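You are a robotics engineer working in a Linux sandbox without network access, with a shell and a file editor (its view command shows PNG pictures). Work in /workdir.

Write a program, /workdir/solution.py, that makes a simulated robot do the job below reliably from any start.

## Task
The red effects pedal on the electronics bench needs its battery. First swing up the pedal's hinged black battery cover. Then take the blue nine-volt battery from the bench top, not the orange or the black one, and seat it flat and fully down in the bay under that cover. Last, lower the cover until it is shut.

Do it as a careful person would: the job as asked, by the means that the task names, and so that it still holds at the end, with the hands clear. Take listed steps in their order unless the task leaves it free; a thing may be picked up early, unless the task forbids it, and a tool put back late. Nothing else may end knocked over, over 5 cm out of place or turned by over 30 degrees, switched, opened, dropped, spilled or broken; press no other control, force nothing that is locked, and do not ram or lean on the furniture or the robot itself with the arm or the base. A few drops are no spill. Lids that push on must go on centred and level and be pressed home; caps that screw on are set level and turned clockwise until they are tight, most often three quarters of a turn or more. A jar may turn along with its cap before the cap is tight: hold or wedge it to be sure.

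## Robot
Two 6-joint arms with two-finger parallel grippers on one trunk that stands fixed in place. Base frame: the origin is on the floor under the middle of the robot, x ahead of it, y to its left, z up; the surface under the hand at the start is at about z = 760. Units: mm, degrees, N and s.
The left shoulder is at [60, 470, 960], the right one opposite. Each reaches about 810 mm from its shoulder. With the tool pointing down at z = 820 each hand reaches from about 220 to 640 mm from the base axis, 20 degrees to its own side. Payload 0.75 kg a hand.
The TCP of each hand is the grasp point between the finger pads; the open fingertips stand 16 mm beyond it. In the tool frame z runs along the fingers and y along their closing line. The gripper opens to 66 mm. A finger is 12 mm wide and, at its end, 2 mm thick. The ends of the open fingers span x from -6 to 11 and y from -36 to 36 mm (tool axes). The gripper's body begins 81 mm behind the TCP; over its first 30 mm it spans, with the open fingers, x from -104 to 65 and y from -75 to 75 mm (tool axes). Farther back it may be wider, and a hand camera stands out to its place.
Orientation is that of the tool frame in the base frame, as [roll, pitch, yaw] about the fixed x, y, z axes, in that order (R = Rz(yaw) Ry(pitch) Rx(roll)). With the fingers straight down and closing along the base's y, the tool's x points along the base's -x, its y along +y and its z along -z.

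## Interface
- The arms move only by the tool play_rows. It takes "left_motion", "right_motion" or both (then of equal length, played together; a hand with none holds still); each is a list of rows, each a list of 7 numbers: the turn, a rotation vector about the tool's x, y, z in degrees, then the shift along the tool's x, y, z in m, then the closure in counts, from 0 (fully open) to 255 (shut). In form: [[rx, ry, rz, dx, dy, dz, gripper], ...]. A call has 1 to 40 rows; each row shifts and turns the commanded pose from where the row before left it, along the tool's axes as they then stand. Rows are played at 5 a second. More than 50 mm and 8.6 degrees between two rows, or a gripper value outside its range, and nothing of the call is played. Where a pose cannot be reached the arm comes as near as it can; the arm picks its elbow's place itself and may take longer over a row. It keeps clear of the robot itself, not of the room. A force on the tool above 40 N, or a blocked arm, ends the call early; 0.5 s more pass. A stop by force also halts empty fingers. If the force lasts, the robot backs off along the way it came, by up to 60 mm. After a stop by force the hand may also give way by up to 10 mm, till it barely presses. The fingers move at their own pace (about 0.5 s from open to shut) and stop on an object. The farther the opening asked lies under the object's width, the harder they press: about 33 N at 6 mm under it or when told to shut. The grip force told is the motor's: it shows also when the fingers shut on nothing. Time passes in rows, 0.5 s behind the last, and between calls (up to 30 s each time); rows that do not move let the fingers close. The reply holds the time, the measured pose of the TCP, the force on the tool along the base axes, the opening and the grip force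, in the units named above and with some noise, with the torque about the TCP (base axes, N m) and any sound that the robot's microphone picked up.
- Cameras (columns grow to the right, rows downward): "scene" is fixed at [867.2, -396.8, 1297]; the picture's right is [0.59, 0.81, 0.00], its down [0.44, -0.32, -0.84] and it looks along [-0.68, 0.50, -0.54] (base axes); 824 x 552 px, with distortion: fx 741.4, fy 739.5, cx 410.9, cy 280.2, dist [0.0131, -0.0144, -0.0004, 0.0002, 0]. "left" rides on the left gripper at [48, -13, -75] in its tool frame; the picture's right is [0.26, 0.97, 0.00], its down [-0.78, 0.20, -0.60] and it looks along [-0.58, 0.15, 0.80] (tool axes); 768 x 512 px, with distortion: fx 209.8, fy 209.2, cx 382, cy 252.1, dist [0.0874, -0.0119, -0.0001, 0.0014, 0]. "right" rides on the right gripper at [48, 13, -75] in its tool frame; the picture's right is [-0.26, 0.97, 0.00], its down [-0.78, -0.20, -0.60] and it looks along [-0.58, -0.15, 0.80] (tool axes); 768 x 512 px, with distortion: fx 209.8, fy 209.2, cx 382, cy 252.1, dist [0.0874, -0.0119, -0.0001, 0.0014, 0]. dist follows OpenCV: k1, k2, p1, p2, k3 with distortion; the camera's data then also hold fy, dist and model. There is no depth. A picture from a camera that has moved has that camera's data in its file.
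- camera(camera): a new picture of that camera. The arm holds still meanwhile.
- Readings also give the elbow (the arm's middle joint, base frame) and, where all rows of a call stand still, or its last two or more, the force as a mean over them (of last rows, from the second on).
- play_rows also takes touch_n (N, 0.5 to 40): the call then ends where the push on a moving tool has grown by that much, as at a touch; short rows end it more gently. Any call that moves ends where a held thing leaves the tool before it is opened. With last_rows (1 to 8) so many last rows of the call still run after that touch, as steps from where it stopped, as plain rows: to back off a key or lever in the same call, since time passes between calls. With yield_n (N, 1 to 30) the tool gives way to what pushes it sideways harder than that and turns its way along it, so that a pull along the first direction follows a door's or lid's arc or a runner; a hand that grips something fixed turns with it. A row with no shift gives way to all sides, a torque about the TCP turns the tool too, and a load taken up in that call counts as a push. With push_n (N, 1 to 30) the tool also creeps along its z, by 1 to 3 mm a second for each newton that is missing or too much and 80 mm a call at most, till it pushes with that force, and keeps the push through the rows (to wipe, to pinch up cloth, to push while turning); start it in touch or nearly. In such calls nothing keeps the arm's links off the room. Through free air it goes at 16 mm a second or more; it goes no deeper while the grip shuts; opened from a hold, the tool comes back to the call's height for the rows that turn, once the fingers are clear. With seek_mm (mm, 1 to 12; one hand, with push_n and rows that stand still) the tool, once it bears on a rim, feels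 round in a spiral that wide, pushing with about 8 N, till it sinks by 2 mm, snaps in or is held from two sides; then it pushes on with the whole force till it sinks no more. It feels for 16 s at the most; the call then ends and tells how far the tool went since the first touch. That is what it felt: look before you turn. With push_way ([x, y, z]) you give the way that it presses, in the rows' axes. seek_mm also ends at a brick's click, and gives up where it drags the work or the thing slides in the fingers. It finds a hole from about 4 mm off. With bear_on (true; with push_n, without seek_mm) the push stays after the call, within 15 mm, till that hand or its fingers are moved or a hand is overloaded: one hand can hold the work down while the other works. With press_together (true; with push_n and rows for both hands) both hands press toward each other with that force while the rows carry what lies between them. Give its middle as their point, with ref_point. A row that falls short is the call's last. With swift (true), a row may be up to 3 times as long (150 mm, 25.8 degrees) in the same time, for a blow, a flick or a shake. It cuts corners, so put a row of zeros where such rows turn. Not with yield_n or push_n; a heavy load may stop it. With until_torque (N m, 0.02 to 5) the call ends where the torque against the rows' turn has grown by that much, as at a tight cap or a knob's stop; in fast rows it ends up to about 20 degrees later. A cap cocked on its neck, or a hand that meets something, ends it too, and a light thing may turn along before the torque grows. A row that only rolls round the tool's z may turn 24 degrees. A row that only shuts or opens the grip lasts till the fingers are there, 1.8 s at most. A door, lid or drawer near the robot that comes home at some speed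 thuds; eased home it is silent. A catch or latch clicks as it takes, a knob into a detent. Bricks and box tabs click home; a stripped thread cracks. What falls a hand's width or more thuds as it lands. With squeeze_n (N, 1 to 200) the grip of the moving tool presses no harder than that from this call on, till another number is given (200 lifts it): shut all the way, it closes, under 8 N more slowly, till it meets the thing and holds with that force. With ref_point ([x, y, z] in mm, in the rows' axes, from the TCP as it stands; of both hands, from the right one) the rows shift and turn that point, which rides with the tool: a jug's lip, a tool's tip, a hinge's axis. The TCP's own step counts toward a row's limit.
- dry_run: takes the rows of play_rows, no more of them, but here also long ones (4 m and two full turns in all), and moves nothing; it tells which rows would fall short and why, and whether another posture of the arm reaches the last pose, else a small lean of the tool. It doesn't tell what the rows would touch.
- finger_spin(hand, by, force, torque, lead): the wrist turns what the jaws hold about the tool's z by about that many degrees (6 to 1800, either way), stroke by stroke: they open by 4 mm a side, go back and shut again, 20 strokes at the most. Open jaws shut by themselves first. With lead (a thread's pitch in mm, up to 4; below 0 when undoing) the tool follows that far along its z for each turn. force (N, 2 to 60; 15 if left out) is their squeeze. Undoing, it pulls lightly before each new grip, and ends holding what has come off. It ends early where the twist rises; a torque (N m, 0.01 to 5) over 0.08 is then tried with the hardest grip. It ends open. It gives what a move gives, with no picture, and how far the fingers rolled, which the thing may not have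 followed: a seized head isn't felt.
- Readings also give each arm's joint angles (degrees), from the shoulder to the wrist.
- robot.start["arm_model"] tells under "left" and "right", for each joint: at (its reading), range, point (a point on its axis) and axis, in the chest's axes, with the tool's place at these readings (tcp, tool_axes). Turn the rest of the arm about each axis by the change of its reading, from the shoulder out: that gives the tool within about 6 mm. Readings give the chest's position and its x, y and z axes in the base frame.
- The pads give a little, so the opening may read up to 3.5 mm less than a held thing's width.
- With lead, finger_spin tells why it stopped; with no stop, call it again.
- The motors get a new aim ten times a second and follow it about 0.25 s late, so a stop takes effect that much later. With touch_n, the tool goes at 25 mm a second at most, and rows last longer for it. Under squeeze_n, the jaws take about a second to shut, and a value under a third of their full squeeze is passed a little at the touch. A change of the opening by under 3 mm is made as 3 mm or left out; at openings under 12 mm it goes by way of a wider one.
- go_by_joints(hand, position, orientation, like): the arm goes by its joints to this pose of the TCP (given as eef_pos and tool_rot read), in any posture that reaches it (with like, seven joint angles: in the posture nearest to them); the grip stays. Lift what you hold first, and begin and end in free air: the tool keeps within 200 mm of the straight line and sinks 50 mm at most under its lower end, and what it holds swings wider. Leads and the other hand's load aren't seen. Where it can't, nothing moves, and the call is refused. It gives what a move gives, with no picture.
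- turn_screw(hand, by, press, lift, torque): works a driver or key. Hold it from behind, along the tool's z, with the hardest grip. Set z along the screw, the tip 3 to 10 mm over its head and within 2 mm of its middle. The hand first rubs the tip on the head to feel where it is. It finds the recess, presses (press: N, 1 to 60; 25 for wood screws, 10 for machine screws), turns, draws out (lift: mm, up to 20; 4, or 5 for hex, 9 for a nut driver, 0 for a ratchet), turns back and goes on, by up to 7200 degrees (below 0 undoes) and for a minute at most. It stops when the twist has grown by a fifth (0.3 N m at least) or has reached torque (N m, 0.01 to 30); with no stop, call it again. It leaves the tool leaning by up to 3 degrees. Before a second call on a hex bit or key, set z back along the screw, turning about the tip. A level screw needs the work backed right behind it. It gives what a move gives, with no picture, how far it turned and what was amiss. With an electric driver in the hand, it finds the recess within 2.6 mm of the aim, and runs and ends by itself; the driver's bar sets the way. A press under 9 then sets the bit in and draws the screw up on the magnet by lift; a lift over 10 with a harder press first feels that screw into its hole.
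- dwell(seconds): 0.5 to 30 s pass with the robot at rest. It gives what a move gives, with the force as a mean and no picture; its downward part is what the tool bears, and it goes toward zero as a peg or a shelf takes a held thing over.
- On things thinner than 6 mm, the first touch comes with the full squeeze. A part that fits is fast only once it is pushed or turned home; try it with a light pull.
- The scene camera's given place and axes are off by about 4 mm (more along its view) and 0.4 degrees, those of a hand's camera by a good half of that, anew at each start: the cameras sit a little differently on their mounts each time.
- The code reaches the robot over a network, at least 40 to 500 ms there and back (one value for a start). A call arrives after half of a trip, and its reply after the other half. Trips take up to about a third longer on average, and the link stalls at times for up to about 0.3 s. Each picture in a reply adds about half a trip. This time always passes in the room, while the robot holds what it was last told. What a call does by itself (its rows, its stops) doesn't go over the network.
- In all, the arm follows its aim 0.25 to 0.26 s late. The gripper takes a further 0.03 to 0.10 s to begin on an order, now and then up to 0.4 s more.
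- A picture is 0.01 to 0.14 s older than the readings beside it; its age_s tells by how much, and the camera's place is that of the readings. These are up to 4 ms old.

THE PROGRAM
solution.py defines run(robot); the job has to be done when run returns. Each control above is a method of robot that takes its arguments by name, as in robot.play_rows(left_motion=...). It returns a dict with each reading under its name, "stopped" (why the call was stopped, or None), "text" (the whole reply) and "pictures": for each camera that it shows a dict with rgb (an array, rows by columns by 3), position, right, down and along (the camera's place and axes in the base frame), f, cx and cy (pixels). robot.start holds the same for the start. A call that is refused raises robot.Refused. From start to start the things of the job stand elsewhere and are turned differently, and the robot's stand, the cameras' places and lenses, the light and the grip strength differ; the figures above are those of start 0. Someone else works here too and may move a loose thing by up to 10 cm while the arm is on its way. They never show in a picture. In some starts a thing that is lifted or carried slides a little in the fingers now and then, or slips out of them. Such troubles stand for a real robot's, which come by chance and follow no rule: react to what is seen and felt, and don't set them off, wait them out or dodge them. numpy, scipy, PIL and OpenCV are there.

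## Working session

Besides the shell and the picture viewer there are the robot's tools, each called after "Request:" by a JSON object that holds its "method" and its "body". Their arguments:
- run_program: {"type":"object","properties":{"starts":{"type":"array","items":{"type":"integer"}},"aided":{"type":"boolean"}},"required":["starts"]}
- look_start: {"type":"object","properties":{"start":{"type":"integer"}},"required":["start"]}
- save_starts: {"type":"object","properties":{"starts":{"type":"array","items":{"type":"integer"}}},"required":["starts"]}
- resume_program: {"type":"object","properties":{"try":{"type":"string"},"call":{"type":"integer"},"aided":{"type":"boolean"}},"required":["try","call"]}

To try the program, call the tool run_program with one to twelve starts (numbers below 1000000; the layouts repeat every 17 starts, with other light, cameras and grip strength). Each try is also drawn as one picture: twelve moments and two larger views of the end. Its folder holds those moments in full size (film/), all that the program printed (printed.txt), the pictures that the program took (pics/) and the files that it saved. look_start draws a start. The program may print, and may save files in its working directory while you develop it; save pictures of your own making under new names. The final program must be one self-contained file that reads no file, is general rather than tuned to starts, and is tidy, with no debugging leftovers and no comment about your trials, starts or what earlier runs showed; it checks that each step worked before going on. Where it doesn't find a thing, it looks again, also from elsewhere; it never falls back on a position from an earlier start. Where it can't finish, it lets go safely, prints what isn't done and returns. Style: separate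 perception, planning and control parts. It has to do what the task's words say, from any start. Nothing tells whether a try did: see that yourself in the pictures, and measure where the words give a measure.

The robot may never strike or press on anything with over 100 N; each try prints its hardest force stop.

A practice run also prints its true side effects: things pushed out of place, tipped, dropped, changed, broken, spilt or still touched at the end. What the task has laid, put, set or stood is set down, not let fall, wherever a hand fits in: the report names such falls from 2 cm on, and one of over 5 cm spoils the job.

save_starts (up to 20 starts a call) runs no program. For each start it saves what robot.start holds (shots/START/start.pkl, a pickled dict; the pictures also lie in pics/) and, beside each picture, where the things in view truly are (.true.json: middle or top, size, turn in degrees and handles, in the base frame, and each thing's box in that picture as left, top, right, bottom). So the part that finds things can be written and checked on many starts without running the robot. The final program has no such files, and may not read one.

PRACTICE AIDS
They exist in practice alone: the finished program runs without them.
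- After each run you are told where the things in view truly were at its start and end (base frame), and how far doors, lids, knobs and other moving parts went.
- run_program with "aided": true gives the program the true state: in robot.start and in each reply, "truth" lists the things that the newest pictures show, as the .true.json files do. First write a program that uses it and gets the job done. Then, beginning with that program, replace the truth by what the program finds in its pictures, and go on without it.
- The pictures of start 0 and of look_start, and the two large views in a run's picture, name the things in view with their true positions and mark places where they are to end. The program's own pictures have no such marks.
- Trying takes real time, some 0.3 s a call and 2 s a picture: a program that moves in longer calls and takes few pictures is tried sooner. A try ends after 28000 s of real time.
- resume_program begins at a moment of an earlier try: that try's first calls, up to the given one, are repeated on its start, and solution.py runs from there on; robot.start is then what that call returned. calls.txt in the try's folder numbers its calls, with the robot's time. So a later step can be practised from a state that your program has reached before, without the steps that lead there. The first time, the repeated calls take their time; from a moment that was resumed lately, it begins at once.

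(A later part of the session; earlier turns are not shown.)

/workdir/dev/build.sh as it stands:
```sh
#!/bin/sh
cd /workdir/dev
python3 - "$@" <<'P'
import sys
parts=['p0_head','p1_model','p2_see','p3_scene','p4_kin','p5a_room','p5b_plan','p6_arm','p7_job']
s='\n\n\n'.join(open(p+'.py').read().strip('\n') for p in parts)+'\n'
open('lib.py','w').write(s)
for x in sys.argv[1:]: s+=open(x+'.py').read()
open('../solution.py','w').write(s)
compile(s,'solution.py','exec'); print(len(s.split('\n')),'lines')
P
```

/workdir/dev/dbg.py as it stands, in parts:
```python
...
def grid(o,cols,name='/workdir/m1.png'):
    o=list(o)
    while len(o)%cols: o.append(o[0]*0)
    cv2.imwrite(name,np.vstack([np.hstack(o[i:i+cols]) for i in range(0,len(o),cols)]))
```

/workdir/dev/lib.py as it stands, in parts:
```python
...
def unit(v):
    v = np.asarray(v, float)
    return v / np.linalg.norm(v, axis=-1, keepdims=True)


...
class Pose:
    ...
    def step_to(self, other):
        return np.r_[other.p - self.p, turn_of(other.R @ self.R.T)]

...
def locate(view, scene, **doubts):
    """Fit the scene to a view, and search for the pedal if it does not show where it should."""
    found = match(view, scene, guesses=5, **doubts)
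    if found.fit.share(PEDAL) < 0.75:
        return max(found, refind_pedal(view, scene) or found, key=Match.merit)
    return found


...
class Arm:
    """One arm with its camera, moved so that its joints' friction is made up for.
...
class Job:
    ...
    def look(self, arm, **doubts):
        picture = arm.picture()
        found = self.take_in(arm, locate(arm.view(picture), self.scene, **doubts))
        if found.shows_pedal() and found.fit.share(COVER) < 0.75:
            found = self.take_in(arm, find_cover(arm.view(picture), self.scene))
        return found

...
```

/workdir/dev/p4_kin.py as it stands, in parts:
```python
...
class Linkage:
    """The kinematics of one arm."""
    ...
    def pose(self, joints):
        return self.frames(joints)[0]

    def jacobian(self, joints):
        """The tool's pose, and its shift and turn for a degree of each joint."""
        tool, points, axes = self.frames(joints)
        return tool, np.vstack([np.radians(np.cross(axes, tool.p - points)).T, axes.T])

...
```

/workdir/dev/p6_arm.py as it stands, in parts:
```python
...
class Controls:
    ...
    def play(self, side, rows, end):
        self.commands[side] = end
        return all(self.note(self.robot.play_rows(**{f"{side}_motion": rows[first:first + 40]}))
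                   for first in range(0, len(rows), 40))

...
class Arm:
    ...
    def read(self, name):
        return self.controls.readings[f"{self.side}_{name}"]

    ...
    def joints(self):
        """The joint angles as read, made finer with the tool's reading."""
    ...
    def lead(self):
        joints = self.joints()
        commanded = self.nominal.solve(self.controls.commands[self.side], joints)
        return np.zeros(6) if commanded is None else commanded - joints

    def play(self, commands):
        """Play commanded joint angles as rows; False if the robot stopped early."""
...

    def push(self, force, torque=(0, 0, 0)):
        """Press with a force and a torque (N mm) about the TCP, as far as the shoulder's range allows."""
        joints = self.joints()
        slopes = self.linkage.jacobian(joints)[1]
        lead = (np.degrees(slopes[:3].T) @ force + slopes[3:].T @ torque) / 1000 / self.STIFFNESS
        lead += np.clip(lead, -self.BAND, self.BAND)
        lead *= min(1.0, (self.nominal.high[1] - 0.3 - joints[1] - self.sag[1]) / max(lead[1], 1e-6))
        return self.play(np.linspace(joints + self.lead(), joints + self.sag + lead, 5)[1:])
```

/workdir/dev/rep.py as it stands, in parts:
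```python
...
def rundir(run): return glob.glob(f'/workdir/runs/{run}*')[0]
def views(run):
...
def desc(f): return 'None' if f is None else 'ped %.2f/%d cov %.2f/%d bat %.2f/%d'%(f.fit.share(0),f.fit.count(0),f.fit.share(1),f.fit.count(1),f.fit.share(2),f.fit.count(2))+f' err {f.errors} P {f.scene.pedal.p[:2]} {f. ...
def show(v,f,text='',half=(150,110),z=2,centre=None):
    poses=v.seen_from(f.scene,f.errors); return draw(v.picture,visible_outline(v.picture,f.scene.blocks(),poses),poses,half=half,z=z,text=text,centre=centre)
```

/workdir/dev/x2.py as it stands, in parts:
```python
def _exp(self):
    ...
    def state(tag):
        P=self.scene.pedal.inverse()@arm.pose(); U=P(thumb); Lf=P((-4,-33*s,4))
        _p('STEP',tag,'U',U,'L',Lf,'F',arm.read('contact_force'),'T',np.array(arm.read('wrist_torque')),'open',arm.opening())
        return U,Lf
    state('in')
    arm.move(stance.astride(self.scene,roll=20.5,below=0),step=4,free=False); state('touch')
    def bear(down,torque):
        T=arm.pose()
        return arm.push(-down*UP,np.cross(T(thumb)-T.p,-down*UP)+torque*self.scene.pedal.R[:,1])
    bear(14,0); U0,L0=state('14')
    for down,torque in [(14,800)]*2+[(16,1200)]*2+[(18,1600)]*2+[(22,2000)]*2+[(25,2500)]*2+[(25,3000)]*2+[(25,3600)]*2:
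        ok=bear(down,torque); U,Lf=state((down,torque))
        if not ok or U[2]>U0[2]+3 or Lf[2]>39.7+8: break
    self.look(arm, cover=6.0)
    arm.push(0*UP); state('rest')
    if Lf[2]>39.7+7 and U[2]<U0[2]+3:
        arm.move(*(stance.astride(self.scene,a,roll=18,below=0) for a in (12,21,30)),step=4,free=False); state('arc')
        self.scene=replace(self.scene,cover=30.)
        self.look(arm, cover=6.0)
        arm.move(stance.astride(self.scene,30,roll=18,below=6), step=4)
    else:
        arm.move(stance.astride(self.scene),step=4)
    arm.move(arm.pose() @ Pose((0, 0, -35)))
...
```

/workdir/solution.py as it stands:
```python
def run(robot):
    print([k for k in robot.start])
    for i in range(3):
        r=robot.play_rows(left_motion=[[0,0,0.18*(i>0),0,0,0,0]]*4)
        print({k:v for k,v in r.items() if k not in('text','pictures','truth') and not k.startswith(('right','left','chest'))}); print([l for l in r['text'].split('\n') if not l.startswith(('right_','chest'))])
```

Request:
{"method": "resume_program", "body": {"try": "018_start13", "call": 22, "aided": true}}

```text
start 13: the program ran to its end; ended at 60 s after 3 calls; force stops 0; side effects: none; picture: runs/019_start13/film.png
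truly, at the start (base frame, mm): overdrive battery cover middle [521.0, -50.0, 802.0], turned to -0.0 degrees (shut 0.0, open 100.0); nine-volt battery middle [454.0, 26.0, 768.0], turned -29.0 degrees; overdrive battery bay top [527.0, -50.0, 778.0], turned -90.0 degrees; pick punch lever middle [555.0, -320.0, 903.0], turned to -0.0 degrees (shut 0.0, open 50.0); battery tester load button middle [514.0, 160.0, 792.0], slid to -0.0 (shut 0.0, open 3.0); celluloid strip middle [570.0, -185.0, 762.0], turned -84.0 degrees; celluloid strip middle [570.0, -185.0, 761.0], turned -90.0 degrees; battery tester middle [550.0, 160.0, 779.0], turned -90.0 degrees; overdrive footswitch middle [584.0, -50.0, 810.0], slid to -0.0 (shut 0.0, open 3.0); overdrive level knob middle [616.0, -72.0, 813.0], turned to 135.0 degrees (shut 0.0, open 270.0); overdrive pedal middle [570.0, -50.0, 782.0], turned -90.0 degrees; nine-volt battery middle [585.0, 60.0, 768.0], turned -82.0 degrees; overdrive drive knob middle [616.0, -28.0, 813.0], turned to 67.5 degrees (shut 0.0, open 270.0); second red patch lead plug middle [510.0, 293.0, 766.0], turned -179.0 degrees; metronome pendulum middle [544.0, -502.0, 884.0], turned to 0.0 degrees (shut -30.0, open 30.0); metronome tempo weight middle [541.0, -501.0, 873.0], slid to -0.0 (shut 0.0, open 80.0)
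truly, at the end (base frame, mm): overdrive battery cover middle [521.0, -50.0, 802.0], turned to -0.0 degrees (shut 0.0, open 100.0); nine-volt battery middle [454.0, 26.0, 768.0], turned -29.0 degrees; overdrive battery bay top [527.0, -50.0, 778.0], turned -90.0 degrees; overdrive footswitch middle [584.0, -50.0, 810.0], slid to -0.0 (shut 0.0, open 3.0); overdrive pedal middle [570.0, -50.0, 782.0], turned -90.0 degrees; overdrive drive knob middle [616.0, -28.0, 813.0], turned to 67.5 degrees (shut 0.0, open 270.0); overdrive level knob middle [616.0, -72.0, 813.0], turned to 135.0 degrees (shut 0.0, open 270.0); nine-volt battery middle [585.0, 60.0, 768.0], turned -82.0 degrees; celluloid strip middle [570.0, -185.0, 762.0], turned -84.0 degrees; celluloid strip middle [570.0, -185.0, 761.0], turned -90.0 degrees; battery tester load button middle [514.0, 160.0, 792.0], slid to -0.0 (shut 0.0, open 3.0); battery tester middle [550.0, 160.0, 779.0], turned -90.0 degrees; vacuum tube middle [706.0, 40.0, 821.0], turned -90.0 degrees; vacuum tube middle [706.0, 90.0, 821.0], turned -90.0 degrees; solder reel middle [727.0, -70.0, 786.0], turned -90.0 degrees; tube holder middle [730.0, 90.0, 774.0], turned -90.0 degrees
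truly, parts that move: overdrive battery cover turns from 0 (shut) to 100 (open) degrees: -0 at the start, -0 to 0.2 on the way, -0 at the end; pick punch lever turns from 0 (shut) to 50 (open) degrees: -0 at the start, -0 to -0 on the way, -0 at the end; battery tester load button slides from 0 (shut) to 3 (open) mm: -0 at the start, -0 to -0 on the way, -0 at the end; overdrive footswitch slides from 0 (shut) to 3 (open) mm: -0 at the start, -0 to -0 on the way, -0 at the end; overdrive level knob turns from 0 (shut) to 270 (open) degrees: 135 at the start, 135 to 135 on the way, 135 at the end; overdrive drive knob turns from 0 (shut) to 270 (open) degrees: 67.5 at the start, 67.5 to 67.5 on the way, 67.5 at the end; metronome pendulum turns from -30 (shut) to 30 (open) degrees: 0 at the start, 0 to 0 on the way, 0 at the end; metronome tempo weight slides from 0 (shut) to 80 (open) mm: -0 at the start, -0 to -0 on the way, -0 at the end
['stopped', 'text', 'time', 'left_eef_pos', 'left_tool_rot', 'left_contact_force', 'left_wrist_torque', 'left_opening', 'left_grasp_force', 'left_joint angles', 'left_elbow', 'right_eef_pos', 'right_tool_rot', 'right_contact_force', 'right_wrist_torque', 'right_opening', 'right_grasp_force', 'right_joint angles', 'right_elbow', "left joints allow a turn about the tool's z of", 'chest position', 'chest axes', 'truth', 'pictures', 'arm_model']
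{'stopped': None, 'time': 56.0}
['time: 56.0', 'left_eef_pos: [524.0, -24.2, 812.7]', 'left_tool_rot: [145.1, 59.6, 64.0]', 'left_contact_force: [2.3, -2.9, -0.6]', 'left_mean force: [2.76, -2.25, -1.72]', 'left_wrist_torque: [-0.08, -0.2, 0.06]', 'left_opening: 66.1', 'left_grasp_force: 0.1', 'left_joint angles: [36.9, 57.6, 0.0, 68.1, 96.6, 36.1, -136.1]', 'left_elbow: [288.0, 298.7, 1071.0]', "left joints allow a turn about the tool's z of: [40.0, -310.0]"]
{'stopped': None, 'time': 57.7}
['time: 57.7', 'left_eef_pos: [524.0, -24.2, 812.8]', 'left_tool_rot: [144.9, 59.5, 63.8]', 'left_contact_force: [1.1, -2.0, -1.0]', 'left_wrist_torque: [0.13, -0.24, 0.31]', 'left_opening: 66.1', 'left_grasp_force: 0.0', 'left_joint angles: [36.9, 57.6, 0.0, 68.1, 96.7, 36.1, -136.3]', 'left_elbow: [288.0, 298.7, 1071.0]', "left joints allow a turn about the tool's z of: [40.0, -310.0]"]
{'stopped': None, 'time': 59.5}
['time: 59.5', 'left_eef_pos: [524.3, -24.1, 813.2]', 'left_tool_rot: [143.4, 59.1, 62.3]', 'left_contact_force: [9.0, -5.7, -1.1]', 'left_wrist_torque: [0.03, -0.05, -0.19]', 'left_opening: 66.1', 'left_grasp_force: 0.1', 'left_joint angles: [36.9, 57.6, 0.0, 68.2, 97.2, 36.1, -137.6]', 'left_elbow: [288.0, 298.7, 1071.0]', "left joints allow a turn about the tool's z of: [30.0, -310.0]"]
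```

```bash
cd /workdir/dev; ./build.sh; cat > t8.py <<'P'
exec(open('rep.py').read())
np.set_printoptions(precision=2)
L=pickle.load(open(rundir('018')+'/log.pkl','rb'))
for e in L['log']:
    if e['kind']=='push':
        K=Linkage(L['start'],e['side']); d=K.pose(e['q']).step_to(K.pose(e['q']+e['lead'])); print(round(np.linalg.norm(d[:3]),1),round(np.linalg.norm(d[3:]),1),e['F'],e['T'])
R=[];XX=[];YY=[];G=[]
for D in sorted(glob.glob('/workdir/runs/01[4-7]*')):
    L=pickle.load(open(D+'/log.pkl','rb')); big=0
    for e in L['log']:
        if e['kind'] in('push','go'):
            K=Linkage(L['start'],e['side']); J=K.jacobian(e['q'])[1]
            tau=-(np.degrees(J[:3].T)@np.array(e['F'])/1000+J[3:].T@np.array(e['T']))
            XX.append(e['lead']-e['sag']); YY.append(tau); G.append(e['kind']=='go')
            d=K.pose(e['q']).step_to(K.pose(e['q']+e['lead'])); big=np.maximum(big,(np.linalg.norm(d[:3]),np.linalg.norm(d[3:])))
    print(D[-12:],big)
X=np.array(XX);Y=np.array(YY);G=np.array(G)
for i in range(6):
    k=(X[:,i]@Y[:,i])/(X[:,i]@X[:,i]); r=Y[:,i]/Arm.STIFFNESS[i]-X[:,i]
    print(i,'k',round(k,2),'resid go: mean %.2f sd %.2f max %.2f'%(r[G].mean(),r[G].std(),abs(r[G]).max()),'push: mean %.2f sd %.2f max %.2f'%(r[~G].mean(),r[~G].std(),abs(r[~G]).max()),'free lead sd %.2f tau sd %.2f'%(X[G,i].std(),Y[G,i].std()))
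P
python3 t8.py
```

```text
1471 lines
50.0 5.6 [-6.6, 4.9, 20.8] [-0.05, -0.6, -0.16]
52.7 6.9 [8.2, -5.8, 16.2] [-0.02, -0.99, -0.52]
52.8 7.1 [-4.7, 3.3, 20.6] [-0.15, -1.0, -0.22]
59.2 8.5 [-1.4, 3.1, 21.4] [-0.3, -1.25, -0.67]
59.3 8.6 [-1.0, -0.4, 20.8] [0.04, -1.62, 0.14]
65.9 10.0 [5.2, -5.2, 22.3] [0.19, -1.85, -0.28]
65.6 10.2 [9.4, -7.5, 21.2] [0.11, -1.99, -0.49]
77.9 12.2 [-5.1, 2.2, 27.4] [-0.02, -2.38, -0.15]
77.3 12.9 [7.9, -6.1, -2.4] [0.22, -0.31, 0.0]
87.3 14.2 [-0.8, -0.8, 3.3] [0.28, -0.51, 0.2]
87.3 14.2 [-1.4, 1.0, 4.4] [-0.06, -0.35, -0.36]
88.8 15.2 [-4.5, 3.9, 4.8] [-0.01, -0.73, -0.44]
88.6 15.4 [-8.5, 7.5, 6.8] [-0.05, -0.75, -0.18]
91.3 16.6 [-0.2, 0.5, 4.3] [0.01, -0.97, -0.58]
91.1 16.8 [-1.7, 1.7, 4.4] [0.21, -1.16, -0.26]
49.4 10.2 [17.9, -12.9, -12.9] [0.32, -0.18, 0.2]
/014_start10 [62.62  6.15]
/014_start13 [73.21  6.81]
s/014_start2 [61.49  6.09]
s/014_start6 [63.02  6.17]
/015_start13 [60.92  6.36]
s/015_start2 [73.14  6.57]
s/016_start0 [74.34  7.28]
s/016_start1 [3.39 0.8 ]
/016_start16 [7.16 0.88]
/016_start19 [74.34  7.24]
/016_start30 [84.42  7.79]
s/016_start4 [96.45  8.67]
s/016_start5 [79.49  7.68]
s/016_start8 [87.49  7.84]
/017_start13 [90.09 10.93]
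0 k 0.52 resid go: mean 0.09 sd 0.58 max 1.39 push: mean 0.03 sd 0.39 max 1.47 free lead sd 0.17 tau sd 2.21
1 k 3.36 resid go: mean -0.21 sd 0.80 max 1.59 push: mean -0.09 sd 0.44 max 1.28 free lead sd 1.00 tau sd 1.90
2 k 6.26 resid go: mean 0.00 sd 0.50 max 1.33 push: mean -0.08 sd 0.52 max 1.68 free lead sd 0.41 tau sd 3.88
3 k 1.32 resid go: mean -0.05 sd 0.40 max 1.70 push: mean -0.22 sd 0.42 max 1.17 free lead sd 0.34 tau sd 0.48
4 k 4.11 resid go: mean -0.03 sd 0.74 max 1.56 push: mean 0.05 sd 0.43 max 1.41 free lead sd 0.31 tau sd 3.51
5 k 0.28 resid go: mean -0.02 sd 0.48 max 1.77 push: mean 0.09 sd 0.36 max 1.44 free lead sd 0.40 tau sd 0.06
```

```bash
cd /workdir/dev; python3 - <<'P'
s=open('p6_arm.py').read()
s=s.replace('''        return self.play(np.linspace(joints + self.lead(), joints + self.sag + lead, 5)[1:])
''','''        done = self.play(np.linspace(joints + self.lead(), joints + self.sag + lead, 6)[1:])
        self.pushed=(self.read("contact_force"), self.read("wrist_torque"))
        if np.linalg.norm(self.controls.pose(self.side).step_to(self.controls.commands[self.side])[3:]) > 9:
            # The robot drops a command that the tool is turned far from when the next call begins.
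            self.play([self.joints() + self.lead()])
            if self.read("contact_force") @ unit(force) > -0.5 * np.linalg.norm(force):
                self.controls.commands[self.side] = self.controls.pose(self.side)
        return done
''')
open('p6_arm.py','w').write(s)
s=open('x2.py').read()
a=s.index("    for down,torque in"); b=s.index("    self.look(arm, cover=6.0)\n    arm.push")
s=s[:a]+'''    torque=1200; Lf=L0
    while Lf[2]<39.7+9 and torque<=4300:
        before=Lf[2]; down=min(26,6+torque/130)
        ok=bear(down,torque); _p('   peak',arm.pushed); U,Lf=state((round(down),torque))
        if not ok or U[2]>U0[2]+3: break
        if Lf[2]<before+1.2: torque+=600
'''+s[b:]
open('x2.py','w').write(s)
P
./build.sh x1 x2
```

```text
1586 lines
```

Request:
{"method": "run_program", "body": {"starts": [13], "aided": true}}

```text
start 13: the program ran to its end; ended at 60 s after 25 calls; force stops 0; side effects: none; picture: runs/020_start13/film.png
truly, at the start (base frame, mm): overdrive battery cover middle [521.0, -50.0, 802.0], turned to -0.0 degrees (shut 0.0, open 100.0); nine-volt battery middle [454.0, 26.0, 768.0], turned -29.0 degrees; overdrive battery bay top [527.0, -50.0, 778.0], turned -90.0 degrees; pick punch lever middle [555.0, -320.0, 903.0], turned to -0.0 degrees (shut 0.0, open 50.0); battery tester load button middle [514.0, 160.0, 792.0], slid to -0.0 (shut 0.0, open 3.0); celluloid strip middle [570.0, -185.0, 762.0], turned -84.0 degrees; celluloid strip middle [570.0, -185.0, 761.0], turned -90.0 degrees; battery tester middle [550.0, 160.0, 779.0], turned -90.0 degrees; overdrive footswitch middle [584.0, -50.0, 810.0], slid to -0.0 (shut 0.0, open 3.0); overdrive level knob middle [616.0, -72.0, 813.0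], turned to 135.0 degrees (shut 0.0, open 270.0); overdrive pedal middle [570.0, -50.0, 782.0], turned -90.0 degrees; nine-volt battery middle [585.0, 60.0, 768.0], turned -82.0 degrees; overdrive drive knob middle [616.0, -28.0, 813.0], turned to 67.5 degrees (shut 0.0, open 270.0); second red patch lead plug middle [510.0, 293.0, 766.0], turned -179.0 degrees; metronome pendulum middle [544.0, -502.0, 884.0], turned to 0.0 degrees (shut -30.0, open 30.0); metronome tempo weight middle [541.0, -501.0, 873.0], slid to -0.0 (shut 0.0, open 80.0)
truly, at the end (base frame, mm): overdrive battery cover middle [521.0, -50.0, 802.0], turned to -0.0 degrees (shut 0.0, open 100.0); nine-volt battery middle [454.0, 26.0, 768.0], turned -29.0 degrees; overdrive battery bay top [527.0, -50.0, 778.0], turned -90.0 degrees; overdrive footswitch middle [584.0, -50.0, 810.0], slid to -0.0 (shut 0.0, open 3.0); overdrive pedal middle [570.0, -50.0, 782.0], turned -90.0 degrees; nine-volt battery middle [585.0, 60.0, 768.0], turned -82.0 degrees; overdrive drive knob middle [616.0, -28.0, 813.0], turned to 67.5 degrees (shut 0.0, open 270.0); overdrive level knob middle [616.0, -72.0, 813.0], turned to 135.0 degrees (shut 0.0, open 270.0); battery tester middle [550.0, 160.0, 779.0], turned -90.0 degrees; vacuum tube middle [706.0, 40.0, 821.0], turned -90.0 degrees; celluloid strip middle [570.0, -185.0, 762.0], turned -84.0 degrees; celluloid strip middle [570.0, -185.0, 761.0], turned -90.0 degrees; vacuum tube middle [706.0, 90.0, 821.0], turned -90.0 degrees; vacuum tube middle [706.0, 140.0, 821.0], turned -90.0 degrees; tube holder middle [730.0, 90.0, 774.0], turned -90.0 degrees; solder reel middle [727.0, -70.0, 786.0], turned -90.0 degrees
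truly, parts that move: overdrive battery cover turns from 0 (shut) to 100 (open) degrees: -0 at the start, -0 to 0.1 on the way, -0 at the end; pick punch lever turns from 0 (shut) to 50 (open) degrees: -0 at the start, -0 to -0 on the way, -0 at the end; battery tester load button slides from 0 (shut) to 3 (open) mm: -0 at the start, -0 to -0 on the way, -0 at the end; overdrive footswitch slides from 0 (shut) to 3 (open) mm: -0 at the start, -0 to -0 on the way, -0 at the end; overdrive level knob turns from 0 (shut) to 270 (open) degrees: 135 at the start, 135 to 135 on the way, 135 at the end; overdrive drive knob turns from 0 (shut) to 270 (open) degrees: 67.5 at the start, 67.5 to 67.5 on the way, 67.5 at the end; metronome pendulum turns from -30 (shut) to 30 (open) degrees: 0 at the start, 0 to 0 on the way, 0 at the end; metronome tempo weight slides from 0 (shut) to 80 (open) mm: -0 at the start, -0 to -0 on the way, -0 at the end
```

```bash
cd /workdir/runs; grep -v " push" 020_start13/trace.txt | tail -n +13| cut -c1-190
```

```text
[12] STEP in U [-16.8  14.6  45.9] L [-85.6  14.8  36.2] F [-13.0, 10.6, 7.9] T [ 0.2 -0.1  0.1] open 66.1
[13]  go l 5 at [515.1 -35.3  48.3] miss [ 0.8  1.1  0.1 -0.3  0.9  0.6] touch
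[13] STEP touch U [-16.   16.2  44.1] L [-85.3  14.3  39.1] F [-3.4, 1.6, 0.6] T [ 0.1 -0.4 -0. ] open 66.1
[14] STEP 14 U [-16.2  17.1  43.5] L [-85.5  15.5  38.2] F [-5.0, 3.5, 19.4] T [-0.2 -0.6 -0.1] open 66.1
[15]    peak ([-5.4, 2.4, 20.4], [-0.01, -1.39, 0.1])
[15] STEP (15, 1200) U [-16.4  17.2  43.5] L [-85.7  15.4  38.6] F [-5.4, 2.4, 20.4] T [-0.  -1.4  0.1] open 66.1
[17]    peak ([9.2, -8.0, 21.9], [0.14, -2.04, -0.29])
[17] STEP (20, 1800) U [-16.5  17.5  43.5] L [-85.8  15.6  38.9] F [9.4, -9.0, 22.1] T [ 0.1 -2.  -0.4] open 66.1
[18]   !! play_rows stopped in row 5 (left hand): the arm was blocked (hand on something outside); the commanded pose is now the measured one []
[18]    peak ([-4.4, 2.9, 1.0], [-0.01, -0.35, 0.24])
[18] STEP (24, 2400) U [-16.5  17.   43.2] L [-85.8  15.3  38.2] F [-4.4, 2.9, 1.0] T [-0.  -0.3  0.2] open 66.1
[20]  LOOK l ped 0.56/66 cov 0.91/40 bat 1.00/18 err [-0.1 -0.   0.   0.  -0.1 -0. ] P [569.2 -60.7] -1.5 cover -0.0 B [-114.9   80.     8.5] -28 0 || P [570.0, -50.0] 0.0 0 cover 0.0 B [-11
[21] STEP rest U [-16.   19.8  43.6] L [-85.3  17.8  38.3] F [9.9, -6.0, -4.9] T [ 0.1 -0.2 -0.1] open 66.1
[22]  go l 4 at [515.6 -35.2  48.5] miss [ 0.4 -2.1 -0.3 -0.2  0.1 -0.1] 
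[23]  go l 3 at [508.3  -3.2  64. ] miss [-0.1 -1.5 -0.   0.1 -0.3 -0.3] 
[25]  LOOK l ped 0.48/49 cov 0.95/71 bat 0.84/27 err [ 0.1  0.  -0.  -0.   0.2  0. ] P [569.  -59.7] -0.6 cover -0.3 B [-114.9   79.4    8.5] -29 0 || P [570.0, -50.0] 0.0 0 cover -0.0 B [-1
```

```bash
cd /workdir/dev; python3 - <<'P'
s=open('p6_arm.py').read()
a=s.index("    def push(self")
s=s[:a]+'''    def push(self, force, torque=(0, 0, 0), shares=(0.5, 0.8, 1, 1)):
        """Press with shares of a force and a torque (N mm) in turn, as far as the shoulder's range allows."""
        joints = self.joints()
        slopes = self.linkage.jacobian(joints)[1]
        lead = (np.degrees(slopes[:3].T) @ force + slopes[3:].T @ torque) / 1000 / self.STIFFNESS
        lead += np.clip(lead, -self.BAND, self.BAND)
        lead *= min(1.0, (self.nominal.high[1] - 0.3 - joints[1] - self.sag[1]) / max(lead[1], 1e-6))
        return self.play(joints + self.sag + np.outer(shares, lead))
'''
open('p6_arm.py','w').write(s)
s=open('x2.py').read()
s=s.replace("def bear(down,torque):","def bear(down,torque,**k):").replace("+torque*self.scene.pedal.R[:,1])","+torque*self.scene.pedal.R[:,1],**k)")
s=s.replace("ok=bear(down,torque); _p('   peak',arm.pushed); U","ok=bear(down,torque,shares=(0.55,1,1,1,0.45,0.45)); U").replace("if not ok or U[2]","if U[2]")
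s=s.replace("        if Lf[2]<before+1.2: torque+=600\n","        if Lf[2]<before+1.0: torque+=500\n")
open('x2.py','w').write(s)
P
./build.sh x1 x2
```

```text
1579 lines
```

Request:
{"method": "run_program", "body": {"starts": [13], "aided": true}}

```text
start 13: the program ran to its end; ended at 78 s after 32 calls; force stops 0; side effects: none; picture: runs/021_start13/film.png
truly, at the start (base frame, mm): overdrive battery cover middle [521.0, -50.0, 802.0], turned to -0.0 degrees (shut 0.0, open 100.0); nine-volt battery middle [454.0, 26.0, 768.0], turned -29.0 degrees; overdrive battery bay top [527.0, -50.0, 778.0], turned -90.0 degrees; pick punch lever middle [555.0, -320.0, 903.0], turned to -0.0 degrees (shut 0.0, open 50.0); battery tester load button middle [514.0, 160.0, 792.0], slid to -0.0 (shut 0.0, open 3.0); celluloid strip middle [570.0, -185.0, 762.0], turned -84.0 degrees; celluloid strip middle [570.0, -185.0, 761.0], turned -90.0 degrees; battery tester middle [550.0, 160.0, 779.0], turned -90.0 degrees; overdrive footswitch middle [584.0, -50.0, 810.0], slid to -0.0 (shut 0.0, open 3.0); overdrive level knob middle [616.0, -72.0, 813.0], turned to 135.0 degrees (shut 0.0, open 270.0); overdrive pedal middle [570.0, -50.0, 782.0], turned -90.0 degrees; nine-volt battery middle [585.0, 60.0, 768.0], turned -82.0 degrees; overdrive drive knob middle [616.0, -28.0, 813.0], turned to 67.5 degrees (shut 0.0, open 270.0); second red patch lead plug middle [510.0, 293.0, 766.0], turned -179.0 degrees; metronome pendulum middle [544.0, -502.0, 884.0], turned to 0.0 degrees (shut -30.0, open 30.0); metronome tempo weight middle [541.0, -501.0, 873.0], slid to -0.0 (shut 0.0, open 80.0)
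truly, at the end (base frame, mm): overdrive battery cover middle [525.0, -48.0, 821.0], turned to 31.4 degrees (shut 0.0, open 100.0); nine-volt battery middle [454.0, 26.0, 768.0], turned -29.0 degrees; overdrive battery bay top [526.0, -48.0, 778.0], turned -90.0 degrees; overdrive footswitch middle [583.0, -48.0, 810.0], slid to -0.0 (shut 0.0, open 3.0); overdrive drive knob middle [615.0, -26.0, 813.0], turned to 67.5 degrees (shut 0.0, open 270.0); overdrive pedal middle [569.0, -48.0, 782.0], turned -90.0 degrees; nine-volt battery middle [585.0, 60.0, 768.0], turned -82.0 degrees; overdrive level knob middle [615.0, -70.0, 813.0], turned to 135.0 degrees (shut 0.0, open 270.0); battery tester middle [550.0, 160.0, 779.0], turned -90.0 degrees; vacuum tube middle [706.0, 40.0, 821.0], turned -90.0 degrees; vacuum tube middle [706.0, 90.0, 821.0], turned -90.0 degrees; celluloid strip middle [570.0, -185.0, 762.0], turned -84.0 degrees; celluloid strip middle [570.0, -185.0, 761.0], turned -90.0 degrees; vacuum tube middle [706.0, 140.0, 821.0], turned -90.0 degrees; tube holder middle [730.0, 90.0, 774.0], turned -90.0 degrees; solder reel middle [727.0, -70.0, 786.0], turned -90.0 degrees
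truly, parts that move: overdrive battery cover turns from 0 (shut) to 100 (open) degrees: -0 at the start, -0 to 31.4 on the way, 31.4 at the end; pick punch lever turns from 0 (shut) to 50 (open) degrees: -0 at the start, -0 to -0 on the way, -0 at the end; battery tester load button slides from 0 (shut) to 3 (open) mm: -0 at the start, -0 to -0 on the way, -0 at the end; overdrive footswitch slides from 0 (shut) to 3 (open) mm: -0 at the start, -0 to -0 on the way, -0 at the end; overdrive level knob turns from 0 (shut) to 270 (open) degrees: 135 at the start, 135 to 135 on the way, 135 at the end; overdrive drive knob turns from 0 (shut) to 270 (open) degrees: 67.5 at the start, 67.5 to 67.5 on the way, 67.5 at the end; metronome pendulum turns from -30 (shut) to 30 (open) degrees: 0 at the start, 0 to 0 on the way, 0 at the end; metronome tempo weight slides from 0 (shut) to 80 (open) mm: -0 at the start, -0 to -0 on the way, -0 at the end
```

```bash
cd /workdir/runs; grep -v " push" 021_start13/trace.txt | tail -n +13| cut -c1-190
```

```text
[12] STEP in U [-15.3  14.5  45.6] L [-84.   14.9  35.5] F [-13.7, 11.4, 7.7] T [ 0.1 -0.1  0.2] open 66.1
[13]  go l 5 at [516.7 -38.2  50.3] miss [-0.1  1.1 -1.9 -0.3  1.5  1.1] touch
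[13] STEP touch U [-15.   15.9  46.6] L [-84.3  14.5  40.7] F [4.3, -5.6, -6.5] T [ 0.1 -0.8  0.1] open 66.1
[14] STEP 14 U [-16.3  16.8  43.9] L [-85.4  16.7  36.4] F [-3.5, 2.2, 19.2] T [ 0.1 -1.2  0.1] open 66.1
[15] STEP (15, 1200) U [-16.3  16.7  43.8] L [-85.4  16.6  36.3] F [-3.0, 2.0, 8.5] T [-0.3 -0.9  0.1] open 66.1
[16] STEP (19, 1700) U [-17.2  17.   43.8] L [-86.3  16.9  36.8] F [13.4, -13.4, 4.6] T [ 0.  -0.9  0.2] open 66.1
[17] STEP (23, 2200) U [-17.5  17.5  43.7] L [-86.7  17.1  37.4] F [-6.3, 3.5, 13.1] T [-0.  -1.4  0.8] open 66.1
[18]   !! play_rows stopped in row 5 (left hand): the arm was blocked (hand on something outside); the commanded pose is now the measured one []
[18] STEP (26, 2700) U [-17.6  17.4  43.8] L [-86.8  17.5  37.1] F [1.5, -0.7, -0.8] T [ 0.  -0.3  0.3] open 66.1
[19]   !! play_rows stopped in row 5 (left hand): the arm was blocked (hand on something outside); the commanded pose is now the measured one []
[19] STEP (26, 3200) U [-18.6  18.5  43.6] L [-87.8  18.4  37.3] F [2.1, -1.1, -0.6] T [ 0.  -0.2  0.1] open 66.1
[20]   !! play_rows stopped in row 5 (left hand): the arm was blocked (hand on something outside); the commanded pose is now the measured one []
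[20] STEP (26, 3700) U [-19.7  18.8  44. ] L [-89.1  16.8  42. ] F [-0.2, -0.8, -0.5] T [-0.1 -0.2  0.1] open 66.1
[21] STEP (26, 3700) U [-20.3  19.5  44.5] L [-89.6  15.   47.4] F [-1.1, 1.0, 13.6] T [-0.3 -0.5 -0.2] open 66.1
[22] STEP (26, 3700) U [-20.7  19.7  44.8] L [-89.4  12.9  52.9] F [5.6, -4.9, 12.9] T [-0.2 -0.6 -0. ] open 66.1
[24]  LOOK l ped 0.57/93 cov 0.60/52 bat 0.50/1 err [ 0.1  0.1 -0.1  0.1 -0.1  0.2] P [569.6 -61.3] -0.7 cover 11.2 B [-115.8   80.6    8.5] -28 0 || P [568.0, -48.0] 0.0 0 cover 11.0 B [-11
[25] STEP rest U [-20.3  19.4  44.9] L [-89.1  12.6  52.6] F [1.9, -0.9, -3.0] T [-0.1 -0.1 -0.3] open 66.1
[26]  go l 14 at [522.  -35.9  80.8] miss [ 2.8 -0.6  3.1 -0.2 -0.6 -0.1] touch
[26] STEP arc U [-9.9 19.7 74.3] L [-79.3  15.5  73.6] F [-0.1, -0.3, -9.1] T [-0.1  0.   0. ] open 66.1
[28]  LOOK l ped 0.60/125 cov 0.82/63 bat 0.00/0 err [ 0.1  0.  -0.1  0.  -0.  -0.1] P [568.6 -58. ] -1.3 cover 29.6 B [-115.8   80.6    8.5] -28 0 || P [569.0, -48.0] 0.0 0 cover 29.8 B [-1
[29]  go l 2 at [521.3 -29.8  76.6] miss [-0.3 -2.9  2.1 -0.  -0.4 -0.5] 
[30]  go l 3 at [514.2   1.   92.4] miss [-0.5 -0.3 -0.4  0.  -0.2 -0.3] 
[32]  LOOK l ped 0.63/143 cov 0.95/58 bat 0.00/0 err [ 0. -0.  0. -0. -0.  0.] P [568.5 -57.8] -1.4 cover 31.2 B [-115.8   80.6    8.5] -28 0 || P [569.0, -48.0] 0.0 0 cover 31.4 B [-115.   
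```

```bash
cd /workdir/dev; ./build.sh; cat dbg.py | head -40; cat > t9.py <<'P'
exec(open('rep.py').read())
V=views('021'); ims=[]
for n in list(V)[1:3]+list(V)[-1:]:
    v,S,e=V[n](); f=locate(v,S); print(n,desc(f)); ims.append(show(v,f,str(n),half=(170,120),z=2))
grid(ims,2)
P
python3 t9.py; grep LOOK ../runs/021_start13/trace.txt | cut -c1-150
```

```text
1471 lines
import json,pickle,glob,os,sys
np.set_printoptions(suppress=True,linewidth=200,precision=2)
def loadraw(path):
    d=json.load(open(path+'.json')); d={k:(np.array(v) if isinstance(v,list) else v) for k,v in d.items()}
    d['rgb']=cv2.imread(path+'.png')[:,:,::-1].copy(); return d
def loadpic(path):
    p=Picture(loadraw(path)); p.name=path; return p
def draw(pic,outline,poses,half=(110,85),z=2.5,gamma=.65,text='',centre=None):
    px,n=outline.in_picture(pic,poses)
    c=(px.min(0)+px.max(0))/2 if centre is None else np.array(centre)
    x0,y0=c[0]-half[0],c[1]-half[1]
    M=np.array([[z,0,-x0*z],[0,z,-y0*z]],float)
    im=cv2.warpAffine((255*(np.clip(pic.rgb[:,:,::-1],0,255)/255.)**gamma).astype(np.uint8),M,(int(2*half[0]*z),int(2*half[1]*z)),flags=cv2.INTER_CUBIC)
    if len(px):
        e,n,s=find_edges(pic,outline,poses,2); ok=(np.abs(((e-px)*n).sum(1))<1.2)&(s>3.7)
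        for p,o in zip(px@M[:,:2].T+M[:,2],ok): cv2.circle(im,tuple((p*16).astype(int)),20,(0,255,0) if o else (255,255,0),-1,cv2.LINE_AA,4)
    cv2.putText(im,text,(3,14),0,.45,(255,255,255),1); return im
def grid(o,cols,name='/workdir/m1.png'):
    o=list(o)
    while len(o)%cols: o.append(o[0]*0)
    cv2.imwrite(name,np.vstack([np.hstack(o[i:i+cols]) for i in range(0,len(o),cols)]))
8 ped 0.70/92 cov 0.85/58 bat 0.30/9 err [-0.1  0.1  0.4 -0.1 -0.5  0.3] P [568.5 -59.3] -0.6 cover 0.4 sur 1.8
11 ped 0.66/86 cov 0.68/54 bat 0.48/10 err [-0.1 -0.1 -0.  -0.4 -0.2 -0.4] P [569.5 -61.2] -0.7 cover 0.1 sur 1.3
32 ped 0.63/142 cov 0.95/58 bat 0.00/0 err [ 0.   0.   0.  -0.1 -0.  -0. ] P [568.6 -57.8] -1.5 cover 31.1 sur 0.2
[4]  LOOK l ped 0.97/127 cov 1.00/92 bat 0.31/19 err [ 1.6 -0.1 -0.5 -0.7 -1.4 -0.5] P [568.  -56.7] -0.3 cover 0.5 B [-116.7   76.9    8.5] -31 0 || 
[8]  LOOK l ped 0.70/92 cov 0.85/58 bat 0.30/9 err [-0.1  0.1  0.4 -0.1 -0.5  0.3] P [568.5 -59.3] -0.6 cover 0.4 B [-116.7   76.9    8.5] -31 0 || P 
[11]  LOOK l ped 0.66/86 cov 0.68/54 bat 0.48/10 err [-0.1 -0.1 -0.  -0.4 -0.2 -0.4] P [569.5 -61.2] -0.7 cover 0.1 B [-116.7   76.9    8.5] -31 0 || 
[11]  LOOK l ped 0.65/84 cov 0.69/54 bat 0.96/23 err [-0. -0.  0. -0. -0. -0.] P [569.6 -61.3] -0.7 cover 0.0 B [-115.8   80.6    8.5] -28 0 || P [570
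[24]  LOOK l ped 0.57/93 cov 0.60/52 bat 0.50/1 err [ 0.1  0.1 -0.1  0.1 -0.1  0.2] P [569.6 -61.3] -0.7 cover 11.2 B [-115.8   80.6    8.5] -28 0 || 
[28]  LOOK l ped 0.60/125 cov 0.82/63 bat 0.00/0 err [ 0.1  0.  -0.1  0.  -0.  -0.1] P [568.6 -58. ] -1.3 cover 29.6 B [-115.8   80.6    8.5] -28 0 ||
[32]  LOOK l ped 0.63/143 cov 0.95/58 bat 0.00/0 err [ 0. -0.  0. -0. -0.  0.] P [568.5 -57.8] -1.4 cover 31.2 B [-115.8   80.6    8.5] -28 0 || P [56
```

```bash
cd /workdir/dev; cat p2_see.py
```

```text
# ---------------------------------------------------------------------------
# Perception
# ---------------------------------------------------------------------------

class Picture:
    """A picture with its lens; pose is the camera's place as it was told."""

    def __init__(self, data):
        axes = np.column_stack([data["right"], data["down"], data["along"]])
        self.pose = Pose(data["position"], Rotation.from_matrix(axes).as_matrix())
        self.focal = np.array([data["f"], data.get("fy", data["f"])], float)
        self.centre = np.array([data["cx"], data["cy"]], float)
        self.dist = np.array(data.get("dist", np.zeros(5)), float)
        self.rgb = cv2.GaussianBlur(np.asarray(data["rgb"], np.float32), (0, 0), 0.7)
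        self.size = np.array(self.rgb.shape[1::-1])
        self.screens, self.mount, self.opening = [], None, 0.0

    def add_fingers(self, mount, opening):
        """Note where the fingers of the camera's own hand block its view."""
        self.mount, self.opening = mount, opening
        for corners in map(mount.inverse(), finger_edges(opening)):
            sides = unit(np.cross(corners[:-1], corners[1:]))
            self.screens.append(sides * np.sign(sides @ corners.mean(0))[:, None])

    def screened(self, points):
        hidden = np.zeros(len(points), bool)
        for sides in self.screens:
            hidden |= (unit(points) @ sides.T > -0.015).all(1)
        if self.opening > 22:
            hidden &= np.abs(self.mount(points)[:, 1]) > self.opening / 2 + 2
        return hidden

    def project(self, points):
        """Pixels of points in the camera's frame; far outside if not in view."""
        depth = points[..., 2]
        x, y = np.moveaxis(points[..., :2] / np.maximum(depth, 1e-3)[..., None], -1, 0)
        r2 = x * x + y * y
        behind = (depth < 5) | (r2 > 4.5)
        r2 = np.minimum(r2, 4.5)
        k1, k2, p1, p2, k3 = self.dist
        gain = 1 + r2 * (k1 + r2 * (k2 + r2 * k3))
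        bent = np.stack([x * gain + 2 * p1 * x * y + p2 * (r2 + 2 * x * x),
                         y * gain + p1 * (r2 + 2 * y * y) + 2 * p2 * x * y], -1)
        return np.where(behind[..., None], -1e3, bent * self.focal + self.centre)

    def rays(self, pixels):
        """Directions of pixels in the camera's frame."""
        lens = np.array([[self.focal[0], 0, self.centre[0]], [0, self.focal[1], self.centre[1]], [0, 0, 1]])
        flat = cv2.undistortPointsIter(np.asarray(pixels, float).reshape(-1, 1, 2), lens, self.dist,
                                       None, None, (cv2.TERM_CRITERIA_COUNT, 30, 0)).reshape(-1, 2)
        return unit(np.c_[flat, np.ones(len(flat))])

    def inside(self, pixels, margin=3):
        return ((pixels > margin) & (pixels < self.size - 1 - margin)).all(-1)

    def sample(self, pixels):
        grid = pixels.reshape(-1, pixels.shape[-2], 2).astype(np.float32)
        colours = cv2.remap(self.rgb, grid[..., 0], grid[..., 1], cv2.INTER_LINEAR,
                            borderMode=cv2.BORDER_REPLICATE)
        return colours.reshape(pixels.shape[:-1] + (3,))


# For the colour in front and the colour behind an outline: the mix of red,
# green and blue that falls on crossing that outline outwards.
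CONTRAST = {
    ("red", "bench"): (0.5, -1.0, 0.5),
    ("red", "black"): (0.8, -0.6, 0.0),
    ("black", "red"): (-0.8, 0.6, 0.0),
    ("black", "bench"): (-0.6, -0.1, 0.3),
    ("blue", "bench"): (-0.5, 0.0, 0.5),
    ("blue", "red"): (-0.5, 0.0, 0.5),
    ("blue", "black"): (-0.5, 0.0, 0.5),
    ("red", "blue"): (0.5, 0.0, -0.5),
    ("black", "blue"): (0.5, 0.0, -0.5),
}


@dataclass
class Outline:
    """Points on the outlines of some bodies, each in its body's frame."""

    body: np.ndarray
    point: np.ndarray
    tangent: np.ndarray
    normal: np.ndarray
    contrast: np.ndarray

    def select(self, keep):
        return Outline(self.body[keep], self.point[keep], self.tangent[keep],
                       self.normal[keep], self.contrast[keep])

    def placed(self, poses, offset=0.0):
        """The points in the camera's frame, given the bodies' poses in it."""
        points = self.point + offset
        for index, pose in enumerate(poses):
            mine = self.body == index
            points[mine] = pose(points[mine])
        return points

    def in_picture(self, picture, poses):
        """Pixels of the points and the outward normals there."""
        pixels = picture.project(self.placed(poses))
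        along = picture.project(self.placed(poses, 0.2 * self.tangent)) - pixels
        out = picture.project(self.placed(poses, 0.2 * self.normal)) - pixels
        normals = along[:, ::-1] * (1, -1) / (np.linalg.norm(along, axis=1, keepdims=True) + 1e-9)
        return pixels, normals * np.sign((normals * out).sum(1))[:, None]


def block_outline(block, eye, spacing):
    """Points, tangents and normals along a block's outline as seen from eye."""
    low, high = np.add(block.low, block.radius), np.subtract(block.high, block.radius)
    found = []
    for axis in range(3):
        a, b = (axis + 1) % 3, (axis + 2) % 3
        for signs in itertools.product((-1, 1), repeat=2):
            corner = np.where(np.array(signs) > 0, high[[a, b]], low[[a, b]])
            towards = (eye[[a, b]] - corner) * signs
            if towards[0] * towards[1] >= 0:
                continue
            normal = np.zeros(3)
            normal[[a, b]] = unit(np.abs(towards[::-1])) * signs
            count = max(1, round((high[axis] - low[axis]) / spacing))
            points = np.zeros((count, 3))
            points[:, [a, b]] = corner
            points[:, axis] = low[axis] + (np.arange(count) + 0.5) / count * (high[axis] - low[axis])
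            found += [(p + block.radius * normal, np.eye(3)[axis], normal) for p in points]
    return found


def first_hits(bodies, poses, rays):
    """For rays from the camera: the distance to the first block hit, and its colour."""
    nearest = np.full(len(rays), np.inf)
    colour = np.full(len(rays), "bench", object)
    for blocks, pose in zip(bodies, poses):
        eye, ways = pose.inverse().p, rays @ pose.R + 1e-12
        for block in blocks:
            trim = 0.3 * block.radius
            ends = (np.array([np.add(block.low, trim), np.subtract(block.high, trim)])[:, None] - eye) / ways
            enter, leave = ends.min(0).max(1), ends.max(0).min(1)
            hit = (enter < leave) & (enter > 0) & (enter < nearest)
            nearest[hit], colour[hit] = enter[hit], block.colour
    return nearest, colour


def visible_outline(picture, bodies, poses, spacing=2.5):
    """The outlines of the bodies that should show as a change of colour."""
    rows = [(index, *sample, block.colour)
            for index, (blocks, pose) in enumerate(zip(bodies, poses)) for block in blocks
            for sample in block_outline(block, pose.inverse().p, spacing)]
    body, point, tangent, normal, colour = map(np.array, zip(*rows))
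    outline = Outline(body, point, tangent, normal, np.zeros((len(body), 3)))
    points = outline.placed(poses)
    distance = np.linalg.norm(points, axis=1)
    pixel = (distance / picture.focal[0])[:, None]
    margin = np.maximum(1.2 * pixel, 1.0)
    _, before = first_hits(bodies, poses, unit(outline.placed(poses, -1.5 * margin * normal)))
    reach, behind = first_hits(bodies, poses, unit(outline.placed(poses, margin * normal)))
    _, beyond = first_hits(bodies, poses, unit(outline.placed(poses, 2 * margin * normal)))
    clear, _ = first_hits(bodies, poses, unit(points))
    pixels = picture.project(points)
    keep = picture.inside(pixels) & (before == colour) & (behind == beyond) & (clear > distance - 2.5)
    keep &= (reach > distance - 6 * margin[:, 0]) & ~picture.screened(points)
    for index in np.flatnonzero(keep):
        outline.contrast[index] = CONTRAST.get((colour[index], behind[index]), 0)
    return outline.select(keep & outline.contrast.any(1))


def find_edges(picture, outline, poses, reach):
    """Search across the outline; returns edge pixels, normals and edge strengths."""
    pixels, normals = outline.in_picture(picture, poses)
    steps = np.arange(-reach - 1.5, reach + 1.6, 0.5)
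    lines = pixels[:, None] + steps[:, None] * normals[:, None]
    aside = normals[:, None, ::-1] * (1, -1)
    colours = sum(picture.sample(lines + k * aside) for k in (-1, 0, 1)) / 3
    profile = (colours * outline.contrast[:, None]).sum(-1)
    fall, steps = profile[:, :-4] - profile[:, 4:], steps[2:-2]
    peaks = (fall[:, 1:-1] >= fall[:, :-2]) & (fall[:, 1:-1] > fall[:, 2:])
    merit = np.sqrt(np.maximum(fall[:, 1:-1], 0)) * peaks * np.exp(-0.5 * (steps[1:-1] / reach) ** 2)
    best, rows = merit.argmax(1) + 1, np.arange(len(pixels))
    left, top, right = fall[rows, best - 1], fall[rows, best], fall[rows, best + 1]
    offset = steps[best] + 0.25 * np.clip((right - left) / np.maximum(2 * top - left - right, 1e-6), -1, 1)
    return pixels + offset[:, None] * normals, normals, np.where(merit.max(1) > 0, top, 0)


@dataclass
class Fit:
    """Fitted values, and for each outline point its body and whether it lies on an edge."""

    values: np.ndarray
    body: np.ndarray
    agrees: np.ndarray

    def count(self, *bodies):
        return int(self.agrees[np.isin(self.body, bodies)].sum())

    def share(self, *bodies):
        return self.count(*bodies) / max(np.isin(self.body, bodies).sum(), 1)


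def fit_outline(picture, outline_at, poses_at, spread, start=None, reaches=(9, 6, 4, 3, 2, 2)):
    """Find the values for which the outline lies on the picture's edges.

    poses_at(values) gives the bodies' poses in the camera's frame and
    outline_at(poses) their outline. The values are expected within about
    spread of zero.
    """
    spread = np.asarray(spread, float)
    values = np.zeros(len(spread)) if start is None else np.array(start, float)
    for reach in reaches:
        outline = outline_at(poses_at(values))
        if len(outline.body) < 8:
            return Fit(values, outline.body, np.zeros(len(outline.body), bool))
        edges, normals, strength = find_edges(picture, outline, poses_at(values), reach)
        trust = np.clip((strength - 2.5) / 8, 0, 1)

        def misfit(at):
            return ((picture.project(outline.placed(poses_at(at))) - edges) * normals).sum(1)

        error = misfit(values)
        slopes = np.column_stack([(misfit(values + 0.02 * way) - error) / 0.02 for way in np.eye(len(values))])
        slopes[np.abs(slopes).max(1) > 100] = 0
        change = np.zeros(len(values))
        for width in np.geomspace(reach, max(0.6, reach / 5), 6):
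            weight = trust / (1 + ((error + slopes @ change) / width) ** 2) ** 2 / 2.0
            information = slopes.T @ (weight[:, None] * slopes) + np.diag(spread ** -2)
            change = -np.linalg.solve(information, slopes.T @ (weight * error) + values / spread ** 2)
        values = values + change
    return Fit(values, outline.body, (np.abs(misfit(values)) < 1.2) & (trust > 0.15))


def finger_outline(opening):
    rows = []
    for corners in finger_edges(opening):
        for start, end, count in zip(corners[:-1], corners[1:], (20, 6, 24)):
            tangent, away = unit(end - start), (start + end) / 2 - corners.mean(0)
            normal = unit(away - tangent * (away @ tangent))
            rows += [(0, start + share * (end - start), tangent, normal, (-0.6, -0.3, 0.0))
                     for share in np.linspace(0, 1, count + 2)[1:-1]]
    return Outline(*map(np.array, zip(*rows)))


def find_mount(picture, told, opening):
    """The camera's true pose on the hand, from where it sees the fingers."""
    outline = finger_outline(opening)
    fit = fit_outline(picture, lambda poses: outline, lambda values: [told.nudged(values).inverse()],
                      (3, 3, 3, 0.3, 0.3, 0.3), reaches=(22, 14, 9, 6, 4, 3, 2))
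    return told.nudged(fit.values), fit.share(0)
```

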